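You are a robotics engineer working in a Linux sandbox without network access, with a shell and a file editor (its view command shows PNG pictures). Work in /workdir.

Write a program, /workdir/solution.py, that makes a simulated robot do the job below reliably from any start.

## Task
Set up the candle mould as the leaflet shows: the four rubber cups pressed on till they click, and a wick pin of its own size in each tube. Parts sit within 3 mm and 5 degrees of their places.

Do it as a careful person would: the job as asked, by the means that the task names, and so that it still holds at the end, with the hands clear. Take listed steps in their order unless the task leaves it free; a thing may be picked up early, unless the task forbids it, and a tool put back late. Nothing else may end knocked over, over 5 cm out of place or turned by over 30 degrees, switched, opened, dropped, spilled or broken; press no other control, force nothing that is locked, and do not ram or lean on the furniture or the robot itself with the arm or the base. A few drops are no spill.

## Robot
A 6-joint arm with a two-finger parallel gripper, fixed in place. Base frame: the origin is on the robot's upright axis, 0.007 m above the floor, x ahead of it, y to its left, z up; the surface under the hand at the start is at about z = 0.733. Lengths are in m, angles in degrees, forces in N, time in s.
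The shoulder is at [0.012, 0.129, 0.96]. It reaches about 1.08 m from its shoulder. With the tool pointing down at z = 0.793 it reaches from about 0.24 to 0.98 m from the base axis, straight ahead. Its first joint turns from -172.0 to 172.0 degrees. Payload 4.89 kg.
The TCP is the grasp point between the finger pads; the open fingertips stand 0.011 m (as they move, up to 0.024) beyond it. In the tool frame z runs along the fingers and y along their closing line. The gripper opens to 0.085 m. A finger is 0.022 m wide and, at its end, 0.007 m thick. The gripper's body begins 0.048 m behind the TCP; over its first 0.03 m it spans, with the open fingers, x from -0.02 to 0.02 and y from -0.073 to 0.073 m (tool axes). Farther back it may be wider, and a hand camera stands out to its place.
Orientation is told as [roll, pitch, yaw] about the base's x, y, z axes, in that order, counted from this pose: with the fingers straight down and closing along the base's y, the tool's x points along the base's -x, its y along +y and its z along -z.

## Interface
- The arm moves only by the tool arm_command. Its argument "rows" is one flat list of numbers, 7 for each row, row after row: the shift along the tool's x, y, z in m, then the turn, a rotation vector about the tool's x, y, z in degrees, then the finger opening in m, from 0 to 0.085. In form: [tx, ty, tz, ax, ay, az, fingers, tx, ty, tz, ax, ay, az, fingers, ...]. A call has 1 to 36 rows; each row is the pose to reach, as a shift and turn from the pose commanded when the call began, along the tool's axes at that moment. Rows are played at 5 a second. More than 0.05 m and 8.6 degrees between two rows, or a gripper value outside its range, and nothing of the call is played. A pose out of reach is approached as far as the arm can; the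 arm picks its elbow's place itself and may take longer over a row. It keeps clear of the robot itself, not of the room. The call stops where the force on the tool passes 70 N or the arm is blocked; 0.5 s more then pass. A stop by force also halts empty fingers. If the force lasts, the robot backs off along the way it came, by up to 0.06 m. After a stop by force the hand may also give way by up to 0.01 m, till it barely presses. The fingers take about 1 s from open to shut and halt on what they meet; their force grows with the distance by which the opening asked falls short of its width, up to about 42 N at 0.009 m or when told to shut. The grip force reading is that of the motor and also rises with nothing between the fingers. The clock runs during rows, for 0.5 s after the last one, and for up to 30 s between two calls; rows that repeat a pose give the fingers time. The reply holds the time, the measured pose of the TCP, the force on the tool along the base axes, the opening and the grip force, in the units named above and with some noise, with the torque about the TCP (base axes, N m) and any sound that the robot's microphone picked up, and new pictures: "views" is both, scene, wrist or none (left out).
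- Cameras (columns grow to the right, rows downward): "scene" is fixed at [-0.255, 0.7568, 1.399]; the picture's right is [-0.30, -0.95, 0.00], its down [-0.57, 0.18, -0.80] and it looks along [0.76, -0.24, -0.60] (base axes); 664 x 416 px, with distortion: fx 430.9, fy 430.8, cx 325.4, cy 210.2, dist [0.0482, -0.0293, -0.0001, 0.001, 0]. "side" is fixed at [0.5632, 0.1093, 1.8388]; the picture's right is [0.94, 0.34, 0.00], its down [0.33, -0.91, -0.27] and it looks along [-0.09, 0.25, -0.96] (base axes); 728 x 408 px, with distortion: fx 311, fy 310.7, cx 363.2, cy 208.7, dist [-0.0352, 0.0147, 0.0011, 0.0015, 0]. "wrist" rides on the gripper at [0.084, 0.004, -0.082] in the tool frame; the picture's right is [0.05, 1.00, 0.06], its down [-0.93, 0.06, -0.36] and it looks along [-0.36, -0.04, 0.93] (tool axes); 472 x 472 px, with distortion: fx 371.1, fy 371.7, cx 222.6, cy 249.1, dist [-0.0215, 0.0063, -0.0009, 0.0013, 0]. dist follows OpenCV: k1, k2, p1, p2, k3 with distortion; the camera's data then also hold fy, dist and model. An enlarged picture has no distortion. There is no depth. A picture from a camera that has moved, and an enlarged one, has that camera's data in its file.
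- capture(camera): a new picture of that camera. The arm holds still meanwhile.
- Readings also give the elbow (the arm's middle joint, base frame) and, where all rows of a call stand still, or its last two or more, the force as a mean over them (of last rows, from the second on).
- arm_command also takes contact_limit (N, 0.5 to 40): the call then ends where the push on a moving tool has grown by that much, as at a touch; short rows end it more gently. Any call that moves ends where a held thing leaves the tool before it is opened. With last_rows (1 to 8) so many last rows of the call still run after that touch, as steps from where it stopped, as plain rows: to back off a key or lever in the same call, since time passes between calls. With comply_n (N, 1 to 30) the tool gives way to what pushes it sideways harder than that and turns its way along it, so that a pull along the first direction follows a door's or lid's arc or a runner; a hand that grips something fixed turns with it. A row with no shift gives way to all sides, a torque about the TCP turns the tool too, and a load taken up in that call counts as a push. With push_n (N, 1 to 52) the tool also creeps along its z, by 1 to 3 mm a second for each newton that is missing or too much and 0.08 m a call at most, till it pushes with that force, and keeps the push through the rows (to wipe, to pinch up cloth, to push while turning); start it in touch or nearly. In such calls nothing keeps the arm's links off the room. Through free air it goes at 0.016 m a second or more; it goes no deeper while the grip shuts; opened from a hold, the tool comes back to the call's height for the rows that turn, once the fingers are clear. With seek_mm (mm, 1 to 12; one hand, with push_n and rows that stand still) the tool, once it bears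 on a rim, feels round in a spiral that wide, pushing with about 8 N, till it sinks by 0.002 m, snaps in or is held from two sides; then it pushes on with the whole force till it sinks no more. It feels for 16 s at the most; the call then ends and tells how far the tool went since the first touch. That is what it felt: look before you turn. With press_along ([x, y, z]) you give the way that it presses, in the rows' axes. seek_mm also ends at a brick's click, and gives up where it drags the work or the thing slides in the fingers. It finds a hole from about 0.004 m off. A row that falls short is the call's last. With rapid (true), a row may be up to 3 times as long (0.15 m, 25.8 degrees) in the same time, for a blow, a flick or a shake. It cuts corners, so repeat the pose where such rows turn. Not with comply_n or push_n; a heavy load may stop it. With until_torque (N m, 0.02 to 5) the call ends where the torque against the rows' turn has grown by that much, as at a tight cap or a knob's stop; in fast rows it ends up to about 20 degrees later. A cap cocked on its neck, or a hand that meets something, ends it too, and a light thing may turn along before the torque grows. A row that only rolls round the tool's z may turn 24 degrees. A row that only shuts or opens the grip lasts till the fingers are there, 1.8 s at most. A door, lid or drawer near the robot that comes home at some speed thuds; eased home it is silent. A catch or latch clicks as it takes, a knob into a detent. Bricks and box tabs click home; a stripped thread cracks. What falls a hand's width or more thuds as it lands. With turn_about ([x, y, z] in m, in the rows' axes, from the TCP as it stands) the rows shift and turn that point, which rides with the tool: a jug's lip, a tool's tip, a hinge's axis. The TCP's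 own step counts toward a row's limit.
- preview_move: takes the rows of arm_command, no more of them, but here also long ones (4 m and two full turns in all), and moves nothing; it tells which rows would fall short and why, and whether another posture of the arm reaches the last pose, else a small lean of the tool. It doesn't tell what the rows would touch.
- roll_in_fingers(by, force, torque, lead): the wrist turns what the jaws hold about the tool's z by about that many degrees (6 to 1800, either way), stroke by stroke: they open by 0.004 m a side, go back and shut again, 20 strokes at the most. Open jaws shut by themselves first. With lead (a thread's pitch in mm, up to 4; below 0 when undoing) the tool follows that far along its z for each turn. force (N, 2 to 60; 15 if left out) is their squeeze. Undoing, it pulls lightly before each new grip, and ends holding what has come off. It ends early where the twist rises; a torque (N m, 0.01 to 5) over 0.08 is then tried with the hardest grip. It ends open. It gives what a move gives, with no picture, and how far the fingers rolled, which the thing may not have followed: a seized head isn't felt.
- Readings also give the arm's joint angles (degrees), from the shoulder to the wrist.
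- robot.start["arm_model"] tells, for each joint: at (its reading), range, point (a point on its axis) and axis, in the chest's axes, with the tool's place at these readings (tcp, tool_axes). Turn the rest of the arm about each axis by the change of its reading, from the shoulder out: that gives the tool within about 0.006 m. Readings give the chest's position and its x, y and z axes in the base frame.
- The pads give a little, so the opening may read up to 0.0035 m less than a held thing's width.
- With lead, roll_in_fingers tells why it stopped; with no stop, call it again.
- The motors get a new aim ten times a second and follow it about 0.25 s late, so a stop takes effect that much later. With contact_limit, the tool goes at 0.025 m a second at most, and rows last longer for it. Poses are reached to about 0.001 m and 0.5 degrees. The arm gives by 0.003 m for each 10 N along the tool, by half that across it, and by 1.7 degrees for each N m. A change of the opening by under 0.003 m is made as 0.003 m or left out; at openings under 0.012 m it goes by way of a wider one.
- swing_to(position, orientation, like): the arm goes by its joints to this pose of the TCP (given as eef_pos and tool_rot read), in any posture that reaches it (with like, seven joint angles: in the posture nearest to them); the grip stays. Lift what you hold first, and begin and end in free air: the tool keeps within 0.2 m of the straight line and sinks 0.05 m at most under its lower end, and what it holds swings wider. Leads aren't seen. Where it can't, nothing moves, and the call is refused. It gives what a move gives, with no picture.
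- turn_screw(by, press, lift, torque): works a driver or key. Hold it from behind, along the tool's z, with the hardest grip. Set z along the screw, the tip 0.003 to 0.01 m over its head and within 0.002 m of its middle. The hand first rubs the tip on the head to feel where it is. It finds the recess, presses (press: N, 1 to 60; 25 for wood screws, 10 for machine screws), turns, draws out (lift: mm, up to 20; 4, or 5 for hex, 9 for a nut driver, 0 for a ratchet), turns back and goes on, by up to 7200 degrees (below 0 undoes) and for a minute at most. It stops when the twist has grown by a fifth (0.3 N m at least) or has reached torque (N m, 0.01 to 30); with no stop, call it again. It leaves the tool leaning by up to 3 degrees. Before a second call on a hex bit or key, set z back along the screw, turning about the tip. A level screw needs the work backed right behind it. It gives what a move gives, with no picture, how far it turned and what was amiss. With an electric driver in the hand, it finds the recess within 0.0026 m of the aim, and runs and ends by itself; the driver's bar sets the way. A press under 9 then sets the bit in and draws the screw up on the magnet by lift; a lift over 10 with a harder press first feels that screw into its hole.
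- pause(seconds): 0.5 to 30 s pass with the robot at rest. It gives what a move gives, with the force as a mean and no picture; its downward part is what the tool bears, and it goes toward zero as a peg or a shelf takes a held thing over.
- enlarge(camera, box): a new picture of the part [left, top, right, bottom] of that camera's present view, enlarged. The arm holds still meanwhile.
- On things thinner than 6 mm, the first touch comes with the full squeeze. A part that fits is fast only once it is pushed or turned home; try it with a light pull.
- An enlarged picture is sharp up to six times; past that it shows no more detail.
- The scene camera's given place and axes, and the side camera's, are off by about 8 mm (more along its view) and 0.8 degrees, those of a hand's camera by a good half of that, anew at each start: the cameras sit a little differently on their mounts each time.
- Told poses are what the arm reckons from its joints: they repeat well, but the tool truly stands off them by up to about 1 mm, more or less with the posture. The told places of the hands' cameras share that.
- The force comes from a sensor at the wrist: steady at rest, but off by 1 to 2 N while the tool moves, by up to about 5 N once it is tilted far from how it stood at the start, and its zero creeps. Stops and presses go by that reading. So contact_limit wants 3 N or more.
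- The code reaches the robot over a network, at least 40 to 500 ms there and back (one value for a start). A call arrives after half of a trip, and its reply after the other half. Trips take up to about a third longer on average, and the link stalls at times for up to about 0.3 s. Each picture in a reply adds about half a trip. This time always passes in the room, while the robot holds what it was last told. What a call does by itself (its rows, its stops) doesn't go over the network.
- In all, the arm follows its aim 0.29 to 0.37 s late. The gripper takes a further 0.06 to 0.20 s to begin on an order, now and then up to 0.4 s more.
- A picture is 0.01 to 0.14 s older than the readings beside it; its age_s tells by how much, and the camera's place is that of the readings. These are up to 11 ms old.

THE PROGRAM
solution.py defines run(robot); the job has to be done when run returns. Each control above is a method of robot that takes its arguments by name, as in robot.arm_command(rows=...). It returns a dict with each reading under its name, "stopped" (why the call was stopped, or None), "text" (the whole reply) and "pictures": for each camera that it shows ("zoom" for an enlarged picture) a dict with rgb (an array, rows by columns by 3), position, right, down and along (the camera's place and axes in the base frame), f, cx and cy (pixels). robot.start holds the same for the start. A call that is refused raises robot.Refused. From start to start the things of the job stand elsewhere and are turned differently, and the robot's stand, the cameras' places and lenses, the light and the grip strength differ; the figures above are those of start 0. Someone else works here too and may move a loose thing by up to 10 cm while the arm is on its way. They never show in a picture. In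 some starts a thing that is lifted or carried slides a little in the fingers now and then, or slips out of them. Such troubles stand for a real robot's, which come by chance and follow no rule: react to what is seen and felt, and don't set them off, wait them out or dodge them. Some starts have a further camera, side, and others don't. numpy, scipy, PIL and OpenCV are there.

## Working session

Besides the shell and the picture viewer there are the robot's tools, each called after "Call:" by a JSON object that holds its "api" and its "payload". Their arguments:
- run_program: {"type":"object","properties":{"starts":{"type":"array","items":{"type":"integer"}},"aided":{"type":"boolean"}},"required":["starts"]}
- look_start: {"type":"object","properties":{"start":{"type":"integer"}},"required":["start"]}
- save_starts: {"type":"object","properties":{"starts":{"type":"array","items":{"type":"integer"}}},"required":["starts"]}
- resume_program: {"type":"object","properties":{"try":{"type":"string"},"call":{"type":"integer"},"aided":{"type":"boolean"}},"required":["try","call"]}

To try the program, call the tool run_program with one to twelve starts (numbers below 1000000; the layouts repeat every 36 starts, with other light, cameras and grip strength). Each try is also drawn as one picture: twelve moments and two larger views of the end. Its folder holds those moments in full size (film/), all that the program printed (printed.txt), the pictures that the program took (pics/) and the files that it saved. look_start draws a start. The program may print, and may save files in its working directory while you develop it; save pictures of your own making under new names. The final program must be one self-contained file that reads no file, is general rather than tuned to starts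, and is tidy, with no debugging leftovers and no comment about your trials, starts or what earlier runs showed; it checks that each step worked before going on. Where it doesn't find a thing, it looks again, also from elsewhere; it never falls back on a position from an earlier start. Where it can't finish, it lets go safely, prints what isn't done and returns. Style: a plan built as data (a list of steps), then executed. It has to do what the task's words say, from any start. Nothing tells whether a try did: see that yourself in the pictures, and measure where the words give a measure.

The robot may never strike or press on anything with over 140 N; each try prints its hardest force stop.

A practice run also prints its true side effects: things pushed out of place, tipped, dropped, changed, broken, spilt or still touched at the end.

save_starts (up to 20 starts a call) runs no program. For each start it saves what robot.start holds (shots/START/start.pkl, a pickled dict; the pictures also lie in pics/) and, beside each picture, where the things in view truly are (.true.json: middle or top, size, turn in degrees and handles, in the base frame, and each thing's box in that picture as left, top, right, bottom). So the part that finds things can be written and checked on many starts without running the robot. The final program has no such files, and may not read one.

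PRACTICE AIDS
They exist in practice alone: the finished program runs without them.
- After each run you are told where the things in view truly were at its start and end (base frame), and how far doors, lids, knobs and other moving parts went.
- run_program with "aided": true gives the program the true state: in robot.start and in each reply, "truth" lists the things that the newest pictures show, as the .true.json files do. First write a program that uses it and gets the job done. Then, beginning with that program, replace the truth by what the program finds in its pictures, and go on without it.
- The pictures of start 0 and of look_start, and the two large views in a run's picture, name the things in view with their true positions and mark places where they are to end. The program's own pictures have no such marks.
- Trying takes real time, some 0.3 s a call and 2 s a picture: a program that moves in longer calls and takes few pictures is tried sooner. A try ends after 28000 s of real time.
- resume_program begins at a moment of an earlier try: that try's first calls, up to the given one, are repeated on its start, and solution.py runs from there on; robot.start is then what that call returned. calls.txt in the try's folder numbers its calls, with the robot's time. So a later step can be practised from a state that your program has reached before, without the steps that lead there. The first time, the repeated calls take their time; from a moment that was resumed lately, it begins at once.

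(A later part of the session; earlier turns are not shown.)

```bash
cd /workdir && wc -l parts/*.py && cat parts/10_geometry.py parts/20_kit.py
```

```text
  186 parts/10_geometry.py
  190 parts/20_kit.py
  241 parts/30_views.py
  309 parts/35_search.py
  166 parts/40_arm.py
   66 parts/50_room.py
  179 parts/60_grasps.py
  214 parts/70_bench.py
  339 parts/80_job.py
 1890 total
from dataclasses import dataclass
from functools import lru_cache
from itertools import combinations, product
from typing import NamedTuple

import cv2
import numpy as np
from scipy.optimize import least_squares
from scipy.spatial import cKDTree
from scipy.spatial.transform import Rotation

MM = 0.001
X, Y, Z = np.eye(3)


# ---------------------------------------------------------------- geometry

def unit(v):
    return v / np.maximum(np.linalg.norm(v, axis=-1, keepdims=True), 1e-12)


def turn(axis, degrees):
    """Rotation matrix about a unit axis; an array of angles gives a stack of them."""
    return Rotation.from_rotvec(np.multiply.outer(np.radians(degrees), axis)).as_matrix()


def pose(rotation=np.eye(3), place=(0, 0, 0)):
    """Homogeneous transform; stacks of rotations or places give a stack."""
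    stack = np.broadcast_shapes(np.shape(rotation)[:-2], np.shape(place)[:-1])
    T = np.zeros(stack + (4, 4))
    T[..., :3, :3], T[..., :3, 3], T[..., 3, 3] = rotation, place, 1
    return T


def inverse(T):
    back = np.swapaxes(T[..., :3, :3], -1, -2)
    return pose(back, -(back @ T[..., :3, 3:])[..., 0])


def apply(T, points):
    return np.asarray(points) @ T[:3, :3].T + T[:3, 3]


def shifted(T, by):
    return pose(T[..., :3, :3], T[..., :3, 3] + by)


def turned(T, rotation, about):
    return pose(rotation, about - rotation @ about) @ T


def frame(z, x_hint=X):
    """Axes with the given z, and x as near to the hint as can be."""
    z = unit(np.asarray(z, float))
    y = np.cross(z, x_hint)
    y = unit(y if np.linalg.norm(y) > 1e-6 else np.cross(z, np.roll(x_hint, 1)))
    return np.column_stack([np.cross(y, z), y, z])


def rotation_vector(R):
    return Rotation.from_matrix(R).as_rotvec(degrees=True)


def angle_between(a, b):
    return np.degrees(np.arccos(np.clip(np.sum(unit(a) * unit(b), axis=-1), -1, 1)))


def bearing(v):
    return np.degrees(np.arctan2(v[..., 1], v[..., 0]))


def spaced(a, b, step):
    return np.linspace(a, b, int(np.ceil(np.linalg.norm(np.subtract(b, a)) / step + 0.013)) + 1)


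class Shape:
    """A body made of boxes and turned profiles. It is drawn in mm and kept in m.

    It has convex solids (to tell what hides what), weighted edge samples (to match
    with pictures) and a skin of points (to keep the hand clear of it).
    """

    SIDES = 12

    def __init__(self, scale=1.0, step=2.0):
        self.mm, self.step = scale * MM, step
        self.planes = np.zeros((0, self.SIDES + 2, 4))
        self.creases = np.zeros((0, 7))
        self.flanks = np.zeros((0, 6))
        self.skin = np.zeros((0, 3))

    def _add_solid(self, normals, offsets, skin):
        planes = np.column_stack([normals, np.multiply(offsets, self.mm)])
        self.planes = np.concatenate([self.planes, np.resize(planes, (1, self.SIDES + 2, 4))])
        self.skin = np.vstack([self.skin, skin * self.mm])
        self.middle = (self.skin.min(0) + self.skin.max(0)) / 2
        self.radius = np.linalg.norm(self.skin - self.middle, axis=1).max()

    def _add_crease(self, points, tangents, weight):
        if weight:
            rows = np.column_stack([points * self.mm, unit(tangents), np.full(len(points), weight)])
            self.creases = np.vstack([self.creases, rows])

    def line(self, a, b, weight=1.0):
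        marks = spaced(a, b, self.step)
        self._add_crease((marks[1:] + marks[:-1]) / 2, np.diff(marks, axis=0), weight)

    def rectangle(self, xs, ys, z, weight=1.0):
        for k in range(2):
            self.line((xs[0], ys[k], z), (xs[1], ys[k], z), weight)
            self.line((xs[k], ys[0], z), (xs[k], ys[1], z), weight)

    @staticmethod
    def _spokes(count):
        return turn(Z, np.arange(count) * 360 / count)[:, :, 0]

    def ring(self, radius, z, weight=1.0, at=(0, 0)):
        out = self._spokes(max(10, int(2 * np.pi * radius / self.step)))
        self._add_crease(out * radius + (*at, z), np.cross(Z, out), weight)

    def box(self, xs, ys, zs, top=0.0, sides=0.0, foot=0.0):
        """A solid box; top, sides and foot weigh how well those edges show."""
        low, high = np.sort([xs, ys, zs], axis=1).T
        grid = np.array(list(product(*(spaced(a, b, 4.0) for a, b in zip(low, high)))))
        outside = np.any(np.isclose(grid, low) | np.isclose(grid, high), axis=1)
        self._add_solid(np.vstack([np.eye(3), -np.eye(3)]), np.r_[high, -low], grid[outside])
        self.rectangle(xs, ys, zs[1], top)
        self.rectangle(xs, ys, zs[0], foot)
        for x, y in product(xs, ys):
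            self.line((x, y, zs[0]), (x, y, zs[1]), sides)

    def lathe(self, profile, at=(0, 0), weight=1.0):
        """A turned solid from (radius, height, weight of the ring there), bottom to top."""
        for radius, z, ring_weight in profile:
            self.ring(radius, z, ring_weight, at)
        for (r0, z0, _), (r1, z1, _) in zip(profile, profile[1:]):
            if z1 <= z0:
                continue
            slope, inset = (r1 - r0) / (z1 - z0), np.cos(np.pi / self.SIDES)
            length = np.hypot(1, slope * inset)
            normals = np.vstack([(self._spokes(self.SIDES) - slope * inset * Z) / length, Z, -Z])
            offsets = np.r_[[(r0 - slope * z0) * inset / length] * self.SIDES, z1, -z0]
            skin = [self._spokes(4 * int(0.55 * r + 1)) * r + (*at, z)
                    for r, z in spaced((r0, z0), (r1, z1), 4.0)]
            self._add_solid(normals, offsets + normals[:, :2] @ at, np.vstack(skin))
            marks = spaced((r0, z0), (r1, z1), self.step) * self.mm
            rows = [(at[0] * self.mm, at[1] * self.mm, z, r, slope, weight)
                    for r, z in (marks[1:] + marks[:-1]) / 2]
            self.flanks = np.vstack([self.flanks, rows])

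    def flatten(self, share):
        """Squashes what is drawn so far along y."""
        self.planes[..., 1] /= share
        self.creases[:, [1, 4]] *= share
        self.flanks = self.flanks[:0]

    def hides(self, points, eye, grow):
        """Which of the points the body, grown by a margin, hides from the eye."""
        normals, offsets = self.planes[..., :3].reshape(-1, 3), self.planes[..., 3].ravel() + grow
        along = points @ normals.T
        slope = (eye @ normals.T - along).reshape(len(points), *self.planes.shape[:2])
        slope[np.abs(slope) < 1e-12] = 1e-12
        cut = (offsets - along).reshape(slope.shape) / slope
        enter = np.where(slope < 0, cut, 0).max(-1)
        leave = np.where(slope > 0, cut, 1).min(-1)
        return np.any(enter < leave, axis=1)

    def distance(self, points):
        """Distance of the points from the body, a little short at corners; negative inside."""
        gaps = points @ self.planes[..., :3].reshape(-1, 3).T - self.planes[..., 3].ravel()
        return gaps.reshape(len(points), *self.planes.shape[:2]).max(-1).min(-1)

    def outline(self, eye):
        """Rows of (point, tangent, weight) for the edges that an eye at this place sees."""
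        centres, (radius, slope, weight) = self.flanks[:, :3], self.flanks[:, 3:].T
        to_eye = eye - centres
        toward = unit(to_eye * (1, 1, 0))
        cosine = (radius + slope * to_eye[:, 2]) / np.maximum(np.hypot(*to_eye[:, :2].T), 1e-9)
        sine = np.sqrt(np.maximum(1 - cosine ** 2, 0))
        rows = [self.creases]
        for side in (-1, 1):
            out = toward * cosine[:, None] + np.cross(Z, toward) * side * sine[:, None]
            limb = [centres + out * radius[:, None], unit(Z + out * slope[:, None]), weight]
            rows.append(np.column_stack(limb)[sine > 0.2])
        rows = np.vstack(rows)
        return rows[~self.hides(rows[:, :3], eye, -0.15 * MM)]
# ---------------------------------------------------------------- the kit and the hand

STUDS = (-81, -29, 29, 81)
SOCKETS = (-122, 122)
RACK_HOLES = (-104, -35.6, 32.6, 101)
BORE = {"slim": 10.3, "stout": 15.3}
OPEN = 0.085


def draw_socket(shape, x, inner, outer, zs):
    for side in (-1, 1):
        shape.box((x + side * inner[0], x + side * outer[0]), (-outer[1], outer[1]), zs)
        shape.box((x - outer[0], x + outer[0]), (side * inner[1], side * outer[1]), zs)
    for (a, b), z, weight in ((inner, zs[1], 1), (outer, zs[1], 1), (outer, zs[0], 0.3)):
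        shape.rectangle((x - a, x + a), (-b, b), z, weight)


def draw_base(shape):
    shape.box((-139.4, 139.4), (-44.6, 44.6), (0, 11.7), top=0.3, foot=0.1)
    for x in SOCKETS:
        draw_socket(shape, x, (7.6, 25.55), (11.7, 29.5), (11.7, 32))
    shape.step = 1.2
    for x in STUDS:
        shape.lathe([(3.6, 11.7, 0.3), (3.6, 16.9, 1), (3, 18.65, 1)], at=(x, 0))


def draw_cup(shape, state=None):
    shape.lathe([(11, 0, 1), (11, 16, 1)])
    shape.ring(8.4, 16)
    shape.ring(4.6, 0)
    if state == "squeezed":
        shape.flatten(0.75)


def draw_upright(shape):
    shape.box((-24.8, 24.8), (-6.8, 6.8), (0, 90), sides=1, foot=1)
    shape.box((-11.9, 11.9), (-6.9, 6.9), (90, 108), top=0.3, sides=1)
    shape.box((-10, 10), (-6.9, 6.9), (108, 110), top=1)
    for side in (-1, 1):
        shape.rectangle((side * 11.9, side * 24.8), (-6.8, 6.8), 90)


def draw_rail(shape):
    shape.box((-140, 140), (-26, 26), (0, 12), top=1, sides=1, foot=1)
    shape.step = 2.5
    for x in SOCKETS:
        shape.rectangle((x - 7.6, x + 7.6), (-12.6, 12.6), 12)
    for x, size in zip(STUDS, ("slim", "stout", "stout", "slim")):
        shape.ring(BORE[size] + 1.5, 12, at=(x, 0))


def draw_tube(shape, size):
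    body, collar, neck = BORE[size] + np.array([0.7, 4.7, 1.5])
    shape.lathe([(3, 0, 1), (body, 28, 0), (body, 92, 0.3), (collar, 92, 1), (collar, 95, 1),
                 (neck, 95, 0.3), (neck, 112, 1)])
    shape.ring(BORE[size], 112)


def draw_pin(shape, size):
    lead, plug, disc = BORE[size] + np.array([-3, -1, 1.7])
    shape.lathe([(1.5, 0, 0.1), (1.5, 33, 0), (lead, 33, 1), (plug, 36, 0), (plug, 40, 0.3), (disc, 40, 1),
                 (disc, 43, 1), (6, 43, 0.3), (6, 59, 0.5), (4, 61, 1)])


def draw_rack(shape):
    shape.box((-142, 142), (-80, 80), (0, 8), top=1, foot=0.3)
    shape.box((-132, 132), (26, 76), (8, 48.5), top=1, sides=1, foot=0.3)
    shape.box((-132, 132), (-59.5, -29.5), (8, 42), top=1, sides=1, foot=0.3)
    for x, radius in zip(RACK_HOLES, (12, 12, 17, 17)):
        shape.ring(radius, 48.5, at=(x, 51))
        shape.ring(2.4, 42, 0.5, at=(x, -44.5))


def draw_tray(shape):
    shape.box((-140, 140), (-110, 106), (0, 8), top=1, foot=0.3)
    for x in (-70, 70):
        draw_socket(shape, x, (26, 8), (30, 12), (8, 24))
        shape.box((x, x * 9 / 7), (50, 105), (8, 16))


def draw_leaflet(shape):
    shape.box((-210, 210), (-13, 297), (0, 2))
    shape.line((-210, 0, 2), (210, 0, 2))
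    for x in (-210, 210):
        shape.line((x, 0, 2), (x, 130, 2), 2)


def draw_pads(shape):
    """The edges of the wide open finger pads that the wrist camera sees, in the tool frame."""
    for inner, outer in ((-42.7, -49.35), (42.7, 49.35)):
        for x, y in ((11, inner), (11, outer), (-11, inner)):
            shape.line((x, y, -24), (x, y, 3.4))
        shape.line((-6, inner, 11.4), (6, inner, 11.4))
        shape.line((-11, inner, -26.1), (11, inner, -26.1))
        shape.line((11, inner, -26.1), (11, outer, -26.1))
        shape.box((-11, 11), (inner, outer), (-26.1, 11.4))


DRAWINGS = {"base": (draw_base, 4), "rail": (draw_rail, 4), "rack": (draw_rack, 4), "tray": (draw_tray, 4),
            "upright": (draw_upright, 2), "cup": (draw_cup, 1.5), "tube": (draw_tube, 2), "pin": (draw_pin, 1.5),
            "leaflet": (draw_leaflet, 6), "pads": (draw_pads, 1.5)}


@lru_cache(maxsize=64)
def model(kind, scale):
    """The shape of a kind of thing, such as "cup" or "slim pin", standing on its origin."""
    *size, family = kind.split()
    draw, step = DRAWINGS[family]
    shape = Shape(scale, step)
    draw(shape, *size)
    return shape


@dataclass
class Kit:
    """What all things share: their size against the drawings, the table's height and the look of grey."""
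    scale: float
    level: float
    grey: np.ndarray = None


@dataclass(eq=False)
class Thing:
    kind: str
    pose: np.ndarray
    kit: Kit

    @property
    def family(self):
        return self.kind.split()[-1]

    @property
    def shape(self):
        return model(self.kind, 1 if self.kind in ("leaflet", "pads") else round(self.kit.scale, 4))

    @property
    def large(self):
        return self.shape.radius > 0.1

    @property
    def middle(self):
        return apply(self.pose, self.shape.middle)

    @property
    def skin(self):
        return apply(self.pose, self.shape.skin)

    @property
    def axis(self):
        return self.pose[:3, 2]

    def at(self, T):
        return Thing(self.kind, T, self.kit)

    def point(self, x, y, z):
        """Where a point of the drawing (mm) is in the base frame."""
        return apply(self.pose, np.multiply((x, y, z), self.shape.mm))


# A finger as boxes (mm): half the width, the thickness, and from where to where behind the tip.
FINGER = ((11, 7, 0, 38), (7.5, 13.7, 6, 40), (13, 22, 39, 46), (15, 30, 44, 62), (15, 38, 62, 78))
# Behind the fingers (mm, tool frame): the linkage, the barrel, the plug, the camera and its bracket.
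BODY = (((-19, 19), (-70, 70), (-105, -55)), ((-39, 39), (-39, 39), (-190, -103)), ((-54, -29), (-17, 17), (-126, -84)),
        ((62, 105), (-22, 22), (-123, -80)), ((38, 64), (-8, 8), (-126, -106)))


def tip_reach(opening):
    """How far the fingertips stand beyond the TCP; they swing forward as they shut."""
    return np.sqrt(0.0575 ** 2 - (opening / 2 - 0.0055) ** 2) - 0.033


@lru_cache(maxsize=None)
def hand_shape(opening):
    shape, half, tip = Shape(), opening / 2 / MM, tip_reach(opening) / MM
    for side in (-1, 1):
        for width, thickness, start, end in FINGER:
            shape.box((-width, width), (side * half, side * (half + thickness)), (tip - end, tip - start))
    shape.box((-19, 19), (-half, half), (-56, -50))
    return shape


@lru_cache(maxsize=None)
def hand_body():
    """Points on the gripper's body and on its camera, in the tool frame."""
    shape = Shape(scale=3)
    for box in BODY:
        shape.box(*np.divide(box, 3))
    return shape.skin
```

```bash
cd /workdir && cat parts/40_arm.py parts/50_room.py parts/60_grasps.py
```

```text
# ---------------------------------------------------------------- the arm

FINGERS_DOWN = np.diag([-1.0, 1.0, -1.0])


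class Kinematics:
    """The arm in the posture that it starts in: elbow up, wrist unflipped."""

    FULL = 0.994

    def __init__(self, start):
        arm, chest = start["arm_model"], np.array(start["chest position"])
        points, axes = np.array(arm["point"]) + chest, np.array(arm["axis"])
        self.origin = np.r_[points[0, :2], points[1, 2]]
        self.upper_arm = np.linalg.norm(np.cross(points[3] - points[1], axes[1]))
        self.forearm = np.linalg.norm(np.cross(points[4] - points[3], axes[1]))
        self.aside = (points[6] - points[0]) @ axes[1]
        self.wrist = abs((points[6] - points[5]) @ axes[5])
        self.hand = (np.array(arm["tcp"]) + chest - points[5]) @ axes[6]

    def solve(self, T):
        """For tool poses: the wrist's (pitch, yaw, roll), the arm's stretch, and points along its far end."""
        x, z = T[..., :3, 0], T[..., :3, 2]
        centre = T[..., :3, 3] - self.hand * z - self.origin
        radius = np.maximum(np.linalg.norm(centre[..., :2], axis=-1), abs(self.aside))
        swing = np.arctan2(centre[..., 1], centre[..., 0]) - np.arcsin(self.aside / radius)
        ahead = np.multiply.outer(np.cos(swing), X) + np.multiply.outer(np.sin(swing), Y)
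        left = np.cross(Z, ahead)
        pitch = np.arctan2(-np.sum(z * ahead, -1), -z[..., 2])
        yaw = np.arccos(np.clip(np.sum(z * left, -1), -1, 1))
        link = ahead * np.cos(pitch)[..., None] - Z * np.sin(pitch)[..., None]
        roll = np.arctan2(-np.sum(x * np.cross(z, link), -1), -np.sum(x * link, -1))
        knee = centre - self.wrist * link
        end = knee - self.aside * left
        stretch = np.linalg.norm(end, axis=-1) / (self.upper_arm + self.forearm)
        elbow = end / 2 + np.cross(unit(end), left) * (self.upper_arm * np.sqrt(1 - np.minimum(stretch, 1) ** 2))[..., None]
        housings = np.stack([centre, knee, *(end + share * (elbow - end) for share in (0, 0.25, 0.5))], axis=-2)
        return np.degrees(np.stack([pitch, yaw, roll], axis=-1)), stretch, housings + self.origin

    def reaches(self, T):
        angles, stretch, _ = self.solve(T)
        return np.all(np.abs(angles - (0, 90, 0)) < (88, 62, 170), axis=-1) & (stretch > 0.36) & (stretch < self.FULL)

    def drawn_in(self, poses):
        """The poses, each moved toward the robot as far as it takes to come within reach."""
        for _ in range(60):
            excess = np.maximum(self.solve(poses)[1] - self.FULL, 0)
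            if not excess.any():
                break
            inward = unit((self.origin - poses[..., :3, 3]) * (1, 1, 0))
            poses = shifted(poses, inward * (0.8 * excess + 0.2 * MM * (excess > 0))[..., None])
        return poses

    def tool_pose(self, places, angles):
        """Tool poses from places of the TCP and the wrist's angles."""
        (pitch, yaw, roll), out = np.transpose(angles), places - self.origin
        aside = self.aside + self.hand * np.cos(np.radians(yaw))
        swing = bearing(out) - np.degrees(np.arcsin(np.clip(aside / np.linalg.norm(out[..., :2], axis=-1), -1, 1)))
        return pose(turn(Z, swing) @ turn(Y, pitch) @ turn(X, 90 - yaw) @ FINGERS_DOWN @ turn(Z, roll), places)

    def sweep(self, a, b):
        """Rows from one pose to another, in an arc round the robot and with the wrist turning evenly."""
        ends = np.array([a, b])
        out = ends[:, :3, 3] - self.origin
        ends = np.column_stack([np.hypot(*out[:, :2].T), bearing(out), out[:, 2], self.solve(ends)[0]])
        for count in range(2, 200):
            marks = np.linspace(*ends, count)
            places = turn(Z, marks[:, 1])[:, :, 0] * marks[:, :1] + Z * marks[:, 2:3] + self.origin
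            poses = self.tool_pose(places, marks[:, 3:])
            if np.all(row_count(poses[:-1], poses[1:]) <= 1):
                break
        return poses[1:]


def row_count(a, b, stride=0.044):
    step = inverse(a) @ b
    turning = np.linalg.norm(rotation_vector(step[..., :3, :3]), axis=-1)
    return np.maximum(np.linalg.norm(step[..., :3, 3], axis=-1) / stride, turning / 7.8)


def straight(a, b, stride=0.044):
    """Rows along a straight line from one pose to another."""
    shares = np.linspace(0, 1, int(row_count(a, b, stride)) + 2)[1:, None]
    step = inverse(a) @ b
    spin = Rotation.from_rotvec(shares * rotation_vector(step[:3, :3]), degrees=True)
    return a @ pose(spin.as_matrix(), shares * step[:3, 3])


class Arm:
    """Moves the tool and takes pictures with the wrist camera."""

    ROWS_PER_CALL = 22

    def __init__(self, robot):
        self.robot, self.reading, self.asked, self.heard = robot, robot.start, OPEN, []
        self.kinematics = Kinematics(robot.start)
        self.lens = robot.start["pictures"]["wrist"]
        self.mount = Mount(inverse(self.tool) @ camera_pose(self.lens), pose())

    @property
    def tool(self):
        rotation = Rotation.from_euler("xyz", self.reading["tool_rot"], degrees=True).as_matrix()
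        return pose(rotation @ FINGERS_DOWN, self.reading["eef_pos"])

    @property
    def opening(self):
        return self.reading["grip_width"]

    @property
    def force(self):
        return np.array(self.reading["force"])

    def play(self, poses, **options):
        """Sends the tool through the poses. Tells whether it got to the last one without a stop."""
        for first in range(0, len(poses), self.ROWS_PER_CALL):
            batch = np.array(poses[first:first + self.ROWS_PER_CALL])
            steps = inverse(self.tool) @ batch
            rows = np.column_stack([steps[:, :3, 3], rotation_vector(steps[:, :3, :3]), [self.asked] * len(steps)])
            self.reading = self.robot.arm_command(rows=rows.ravel().tolist(), **options)
            self.heard += [sound for sound in ("snap", "click") if sound in str(self.reading.get("heard"))]
            if self.reading["stopped"] or row_count(self.tool, batch[-1]) > 0.15:
                return False
        return True

    def lower(self, goal, height):
        """Comes straight down to a pose from some height above it, or as far as to a touch."""
        above = shifted(goal, Z * height)
        return self.play([*straight(self.tool, above, 0.005), *straight(above, goal, 0.005), goal], contact_limit=4)

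    def rise(self, height, stride):
        goal = self.kinematics.drawn_in(shifted(self.tool, Z * height))
        return any(self.play([*straight(self.tool, goal, stride), goal]) for _ in range(2))

    def press(self, force, seconds=0.6, **options):
        """Pushes straight down."""
        self.play([self.tool] * round(5 * seconds), push_n=force, press_along=(-self.tool[2, :3]).tolist(), **options)

    def set_fingers(self, opening, wait=0):
        self.asked = float(np.clip(opening, 0, OPEN))
        self.reading = self.robot.arm_command(rows=([0.0] * 6 + [self.asked]) * (2 + round(5 * wait)))

    def _view(self, boxes):
        tiles = [self.robot.enlarge(camera="wrist", box=[int(round(n)) for n in box])["pictures"]["zoom"]
                 for box in boxes]
        return View(tiles, self.mount, self.opening)

    def look_wide(self, sharp=False):
        """The camera's whole view; a sharp one is joined from four enlarged quarters."""
        size = np.array(self.lens["rgb"].shape[1::-1])
        part = size // 2 + 8 if sharp else size
        corners = sorted(set(product(*zip((0, 0), size - part))))
        return self._view([(*corner, *(corner + part)) for corner in corners])

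    def look_at(self, points, margin=0.012):
        """An enlarged view that holds the points."""
        size = np.array(self.lens["rgb"].shape[1::-1])
        local = apply(inverse(self.tool @ self.mount.true), points)
        depth = np.maximum(local[:, 2:], 0.02)
        low, high = (extreme((local[:, :2] + side * margin) / depth, axis=0) * self.lens["f"]
                     + (self.lens["cx"], self.lens["cy"]) for extreme, side in ((np.min, -1), (np.max, 1)))
        low, high = np.clip([low, high], 0, size)
        half = int(np.clip((high - low).max() / 2, 40, size.min() / 2))
        middle = np.round(np.clip((low + high) / 2, half, size - half))
        return self._view([(*(middle - half), *(middle + half))])


# ---------------------------------------------------------------- room to move

class Room:
    """The free space over the table, for a hand that is to stay well away from some things."""

    def __init__(self, things, kinematics):
        self.things, self.kinematics, self.level = things, kinematics, things[0].kit.level
        self.near = Relief(things, self.level, 0.01, cell=0.003)
        self.far = Relief(things, self.level, 0.065, cell=0.01)

    def body_gap(self, poses):
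        """How far the gripper's body, the camera, the wrist and the forearm stay above everything."""
        housings = self.kinematics.solve(poses)[2]
        arm = (housings[..., 2] - 0.07 - self.far.under(housings)).min(-1)
        return np.minimum(arm, self.near.clearance(poses, hand_body()))

    def gap(self, poses, openings, load=np.zeros((0, 3))):
        points = np.vstack([*(hand_shape(round(opening, 3)).skin[::3] for opening in openings), load[::2]])
        return np.minimum(self.body_gap(poses), self.near.clearance(poses, points))

    def route(self, start, goal, openings, load):
        """Rows that rise, cross over as low as is safe, and come straight down to the goal."""
        routes = []
        for height in min(start[2, 3], goal[2, 3]) + np.arange(0, 0.32, 0.02):
            a, b = (shifted(T, Z * max(0, height - T[2, 3])) for T in (start, goal))
            legs = straight(start, a, 0.03), self.kinematics.sweep(a, b), straight(b, goal, 0.03)
            wanted = np.concatenate([[start], *legs])
            marks = self.kinematics.drawn_in(wanted)
            off_plumb = np.min([np.linalg.norm(marks[:, :2] - T[:2], axis=(1, 2)) for T in (start, goal)], axis=0) > 0.003
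            between = [straight(p, q, 0.015) for p, q, test in zip(marks, marks[1:], off_plumb[:-1] | off_plumb[1:]) if test]
            gap = self.gap(np.concatenate(between), openings, load).min() if between else 1
            routes.append((min(gap, 0.015), -height, marks))
            if gap > 0.015:
                break
        marks = max(routes, key=lambda route: route[:2])[2]
        return [T for p, q in zip([start, *marks[1:]], marks[1:]) if row_count(p, q) > 1e-6 for T in straight(p, q, 0.048)]

    def vantage(self, arm, points, distance, earlier=(), ignore=None):
        """A tool pose from which the points are well in sight, and from another side than in earlier views."""
        target = (points.min(0) + points.max(0)) / 2
        sides = np.vstack([Z, *(turn(Z, np.arange(0, 360, 30)) @ turn(Y, tilt) @ Z for tilt in (15, 28, 42, 55))])
        bodies = [(thing.shape, thing.pose) for thing in self.things if thing is not ignore]
        probes = points[::len(points) // 40 + 1]
        costs = np.array([3 - 3 * in_sight(probes, target + distance * side, bodies).mean() for side in sides])
        costs += (angle_between(sides, Z) / 50) ** 2
        for view in earlier:
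            costs += 3 * np.exp(-(angle_between(sides, view.camera[:3, 3] - target) / 28) ** 2)
        above_fingers = turn(Z, np.arange(0, 360, 20)) @ turn(X, -6)
        axes = np.array([frame(-side) for side in sides])[:, None] @ above_fingers
        ranges = distance * np.array([1, 1.25, 1.6, 2.1])
        cameras = pose(axes, (target + np.multiply.outer(ranges, sides))[:, :, None])
        poses = cameras @ inverse(arm.mount.true)
        angles, stretch, _ = self.kinematics.solve(poses)
        costs = costs[:, None] + 2.5 * np.log(ranges)[:, None, None] + 20 * np.maximum(stretch - 0.96, 0)
        costs += np.sum(np.abs(angles - self.kinematics.solve(arm.tool)[0]), axis=-1) / 400
        for view in earlier:
            costs += 0.6 * np.exp(-((angles[..., 2] - self.kinematics.solve(view.tool)[0][2]) / 50) ** 2)
        usable = self.kinematics.reaches(poses)
        poses = poses[usable][np.argsort(costs[usable])]
        for batch in np.array_split(poses, len(poses) // 60 + 1):
            clear = batch[self.gap(batch, [OPEN]) > 0.02]
            if len(clear):
                return clear[0]
        return None


# ---------------------------------------------------------------- taking hold

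class Hold(NamedTuple):
    """Two opposite points (mm) where the pads may take a thing, which is alike for some length up its axis.

    Only a firm hold will do for fitting the thing. bite: how far (mm) the pads should reach past the points.
    """
    left: tuple
    right: tuple
    length: float = 0
    cost: float = 0
    firm: bool = False
    bite: float = 3


def across(width, low, high, side=Y, **traits):
    return Hold(*(tuple(Z * low + side * half) for half in (-width / 2, width / 2)), high - low, **traits)


def tube_holds(bore):
    neck = across(2 * bore + 3, 97, 112, firm=True)
    body = [across(2 * bore + 1.4, 58, 76), across(2 * bore + 1.4, 74, 90, cost=0.3),
            across(2 * bore + 1.4, 44, 60, cost=0.3), across(2 * bore + 1.4, 28, 42, cost=1)]
    collar = Hold((0, bore + 3.5, 92), (0, bore + 3.5, 95), cost=4, bite=1)
    return [neck, *body, collar]


def pin_holds(bore):
    knob, rim, wire = across(12, 45, 59, firm=True), across(2 * bore + 3.4, 40, 43, cost=1), across(3, 15, 31, cost=1.5)
    head, ends = Hold((0, 3 - bore, 33), (0, 4, 61), cost=2), Hold((0, 0, 0), (0, 2, 61), cost=2)
    return [knob, rim, wire, head, ends]


HOLDS = {
    "cup": [across(22, 8.5, 16, firm=True), across(22, 3, 13, cost=0.5)],
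    "upright": [across(13.7, 78, 98, firm=True), across(49.6, 70, 88, X, cost=0.4, firm=True),
                across(23.8, 92, 108, X, cost=1.2, firm=True), across(49.6, 40, 60, X), across(13.7, 10, 30)],
    "rail": [across(52, 0, 12, firm=True)],
    **{f"{size} tube": tube_holds(bore) for size, bore in BORE.items()},
    **{f"{size} pin": pin_holds(bore) for size, bore in BORE.items()},
}
ROUND = ("cup", "tube", "pin")
RELEASE_GAP = 0.010
APPROACH = 0.045


@lru_cache(maxsize=None)
def grips(shape, hold):
    """Poses of the tool on a shape that take it by a hold, each with its cost and the width between the pads."""
    left, right = np.multiply([hold.left, hold.right], shape.mm)
    width, closing, bite = np.linalg.norm(right - left), unit(right - left), hold.bite * MM
    tip = tip_reach(width)
    line = (left + right) / 2 + np.outer(np.linspace(0, hold.length, 16), Z) * shape.mm
    offsets = np.array([(x, 0, tip / MM - depth) for x in range(-10, 11) for depth in range(2, 18)]) * MM
    found = []
    for R in turn(closing, np.arange(0, 360, 10)) @ np.roll(frame(closing, -Z), -1, axis=1):
        held, body = ((points - line.mean(0)) @ R + offsets[:, None] for points in (line, shape.skin[::2]))
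        cover = np.clip(np.minimum(11 * MM - np.abs(held[..., 0]), tip - held[..., 2]) / bite, 0, 1.5)
        cover = np.minimum(cover, 0.7 + 0.2 * cover).mean(1)
        aside, wide, beyond = np.abs(body[..., 0]), np.abs(body[..., 1]) > width / 2 + 0.5 * MM, body[..., 2] - tip
        fouled = (wide & (aside < 12.5 * MM) & (beyond < bite - 1.5 * MM)) | ((aside < 0.04) & (beyond < -0.05))
        costs = hold.cost + 4 * (1 - cover) + (np.abs(offsets[:, 0]) / 30 + (tip - offsets[:, 2]) / 100) / MM
        kept = []
        for k in np.argsort(costs):
            apart = all(np.linalg.norm(offsets[k] - offsets[j]) > 2.5 * MM for j in kept)
            deeper = bool(kept) and offsets[k, 2] < offsets[kept[0], 2] - 1.5 * MM
            if cover[k] > 0.5 and apart and not deeper and not fouled[k].any():
                kept.append(k)
        found += [(pose(R, line.mean(0) - R @ offsets[k]), costs[k], width, hold) for k in kept]
    return found


class Site:
    """The room round one place: how far a point is, sideways, from anything that stands about as high."""

    HALF, HEIGHT, AMPLE = 120, 170, 6

    def __init__(self, things, centre):
        level = things[0].kit.level
        self.corner = np.r_[centre[:2] - self.HALF * MM, level]
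        ground = self.corner[:2] + (np.moveaxis(np.indices((2 * self.HALF,) * 2), 0, -1) + 0.5) * MM
        heights = (Relief(things, level, 0, MM).under(ground) - level) / MM
        self.gaps = np.array([np.minimum(cv2.distanceTransform(np.uint8(heights + 1.5 < z), cv2.DIST_L2, 3) - 0.5,
                                         self.AMPLE) for z in range(self.HEIGHT)], np.float16)
        self.gaps[:, [0, -1]] = self.gaps[:, :, [0, -1]] = self.gaps[-1] = self.AMPLE

    def gap(self, poses, opening):
        """For each tool pose, the least room (mm) round the fingers."""
        points = hand_shape(round(opening, 3)).skin @ np.swapaxes(poses[:, :3, :3], 1, 2) + poses[:, None, :3, 3]
        cells = np.clip((points - self.corner) / MM, 0, np.roll(self.gaps.shape, -1) - 1).astype(int)
        return self.gaps[cells[..., 2], cells[..., 0], cells[..., 1]].min(1).astype(float)


def tightness(gap):
    return np.where(gap > 0.4, 6 / np.maximum(gap, 0.4) - 1, np.inf)


def effort(poses, rise, kinematics, most_tilt):
    """A cost for coming straight down to each tool pose from some height; infinite where the arm can't."""
    raised = shifted(poses, Z * rise)
    stretch = kinematics.solve(raised)[1]
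    tilt, cant = angle_between(poses[..., :3, 2], -Z), angle_between(poses[..., :3, 1], Z) - 90
    possible = kinematics.reaches(poses) & kinematics.reaches(raised) & (stretch < 0.988)
    cost = (tilt / 42) ** 2 + (cant / 15) ** 2 + 25 * np.maximum(stretch - 0.95, 0)
    return np.where(possible & (tilt < most_tilt) & (np.abs(cant) < 35), cost, np.inf)


def spins(thing):
    """The turns round its axis that leave a thing as it is."""
    return pose(turn(Z, np.arange(0, 360, 10 if thing.family in ROUND else 180)))


def nearest_spin(thing, goal):
    """Of the poses that look like the goal, the one that takes the least turning."""
    x = thing.pose[:3, 0]
    return pose(frame(goal[:3, 2], x if thing.family in ROUND else goal[:3, 0] * (goal[:3, 0] @ x)), goal[:3, 3])


def resting_poses(thing, spot, tilt):
    """Poses of a thing that rests on a spot at some tilt, with its top more or less toward the robot."""
    rotations = turn(Z, bearing(spot) - 90 + np.array([-90, -65, -40, 40, 65, 90])) @ turn(X, tilt)
    places = spot - rotations @ thing.shape.middle * (1, 1, 0)
    return pose(rotations, places - Z * (thing.shape.skin @ rotations[0, 2]).min())


class Move(NamedTuple):
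    """A way to carry a thing: the tool's pose on it, its width there, the opening to come with, and where it goes."""
    cost: float
    thing: Thing = None
    hold: Hold = None
    grip: np.ndarray = None
    width: float = 0
    opening: float = 0
    goal: np.ndarray = None


def plan_move(thing, goals, rise, others, kinematics, failed, fitting):
    """The cheapest way to take a thing and lower it, by some way, to one of the goals. They lie close together."""
    if thing.family in ROUND:
        thing.pose = pose(frame(thing.axis, Z), thing.pose[:3, 3])
    choices = [grip for hold in HOLDS[thing.kind] if hold.firm or not fitting for grip in grips(thing.shape, hold)]
    on_thing = spins(thing) @ np.array([T for T, *_ in choices])[:, None]
    picks = thing.pose @ on_thing
    places = np.concatenate([goal @ on_thing for goal in goals], axis=1)
    pick_costs = effort(picks, APPROACH, kinematics, 58)
    for T in failed:
        near = np.linalg.norm(picks[..., :3, 3] - T[:3, 3], axis=-1) < 0.015
        pick_costs += 3 * near * np.exp(-np.sum((picks[..., :3, :3] - T[:3, :3]) ** 2, axis=(-1, -2)) / 0.4)
    place_costs = effort(places, rise, kinematics, 36 if fitting and thing.kind == "cup" else 75)
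    bounds = pick_costs.min(1) + place_costs.min(1) + [cost for _, cost, *_ in choices]
    room = Room(others + [thing], kinematics)
    around, between = Site(others + [thing], thing.middle), Site(others, thing.middle)
    there = Site(others, thing.at(goals[0]).middle)
    best = Move(np.inf)
    for k in np.argsort(bounds):
        if bounds[k] >= best.cost:
            break
        _, cost, width, hold = choices[k]
        i = np.flatnonzero(pick_costs[k] < best.cost)
        i = i[(between.gap(picks[k, i], width) > 0.4) & (room.body_gap(picks[k, i]) > 0.006)]
        if not len(i):
            continue
        openings = np.minimum(width + np.array([14, 22, 32, 9, 6, 4]) * MM, OPEN)
        site = around if hold.bite > 1 else between
        taking = pick_costs[k, i] + [tightness(site.gap(picks[k, i], opening)) for opening in openings]
        j = np.flatnonzero(cost + taking.min() + place_costs[k] < best.cost)
        j = j[room.body_gap(places[k, j]) > 0.006]
        if not len(j):
            continue
        gaps = np.minimum(there.gap(places[k, j], width), there.gap(places[k, j], width + RELEASE_GAP))
        leaving = place_costs[k, j] + tightness(gaps)
        cost += taking.min() + leaving.min()
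        if cost < best.cost:
            opening, pick = np.unravel_index(taking.argmin(), taking.shape)
            grip = on_thing[k, i[pick]]
            best = Move(cost, thing, hold, grip, width, openings[opening], places[k, j[leaving.argmin()]] @ inverse(grip))
    return best
```

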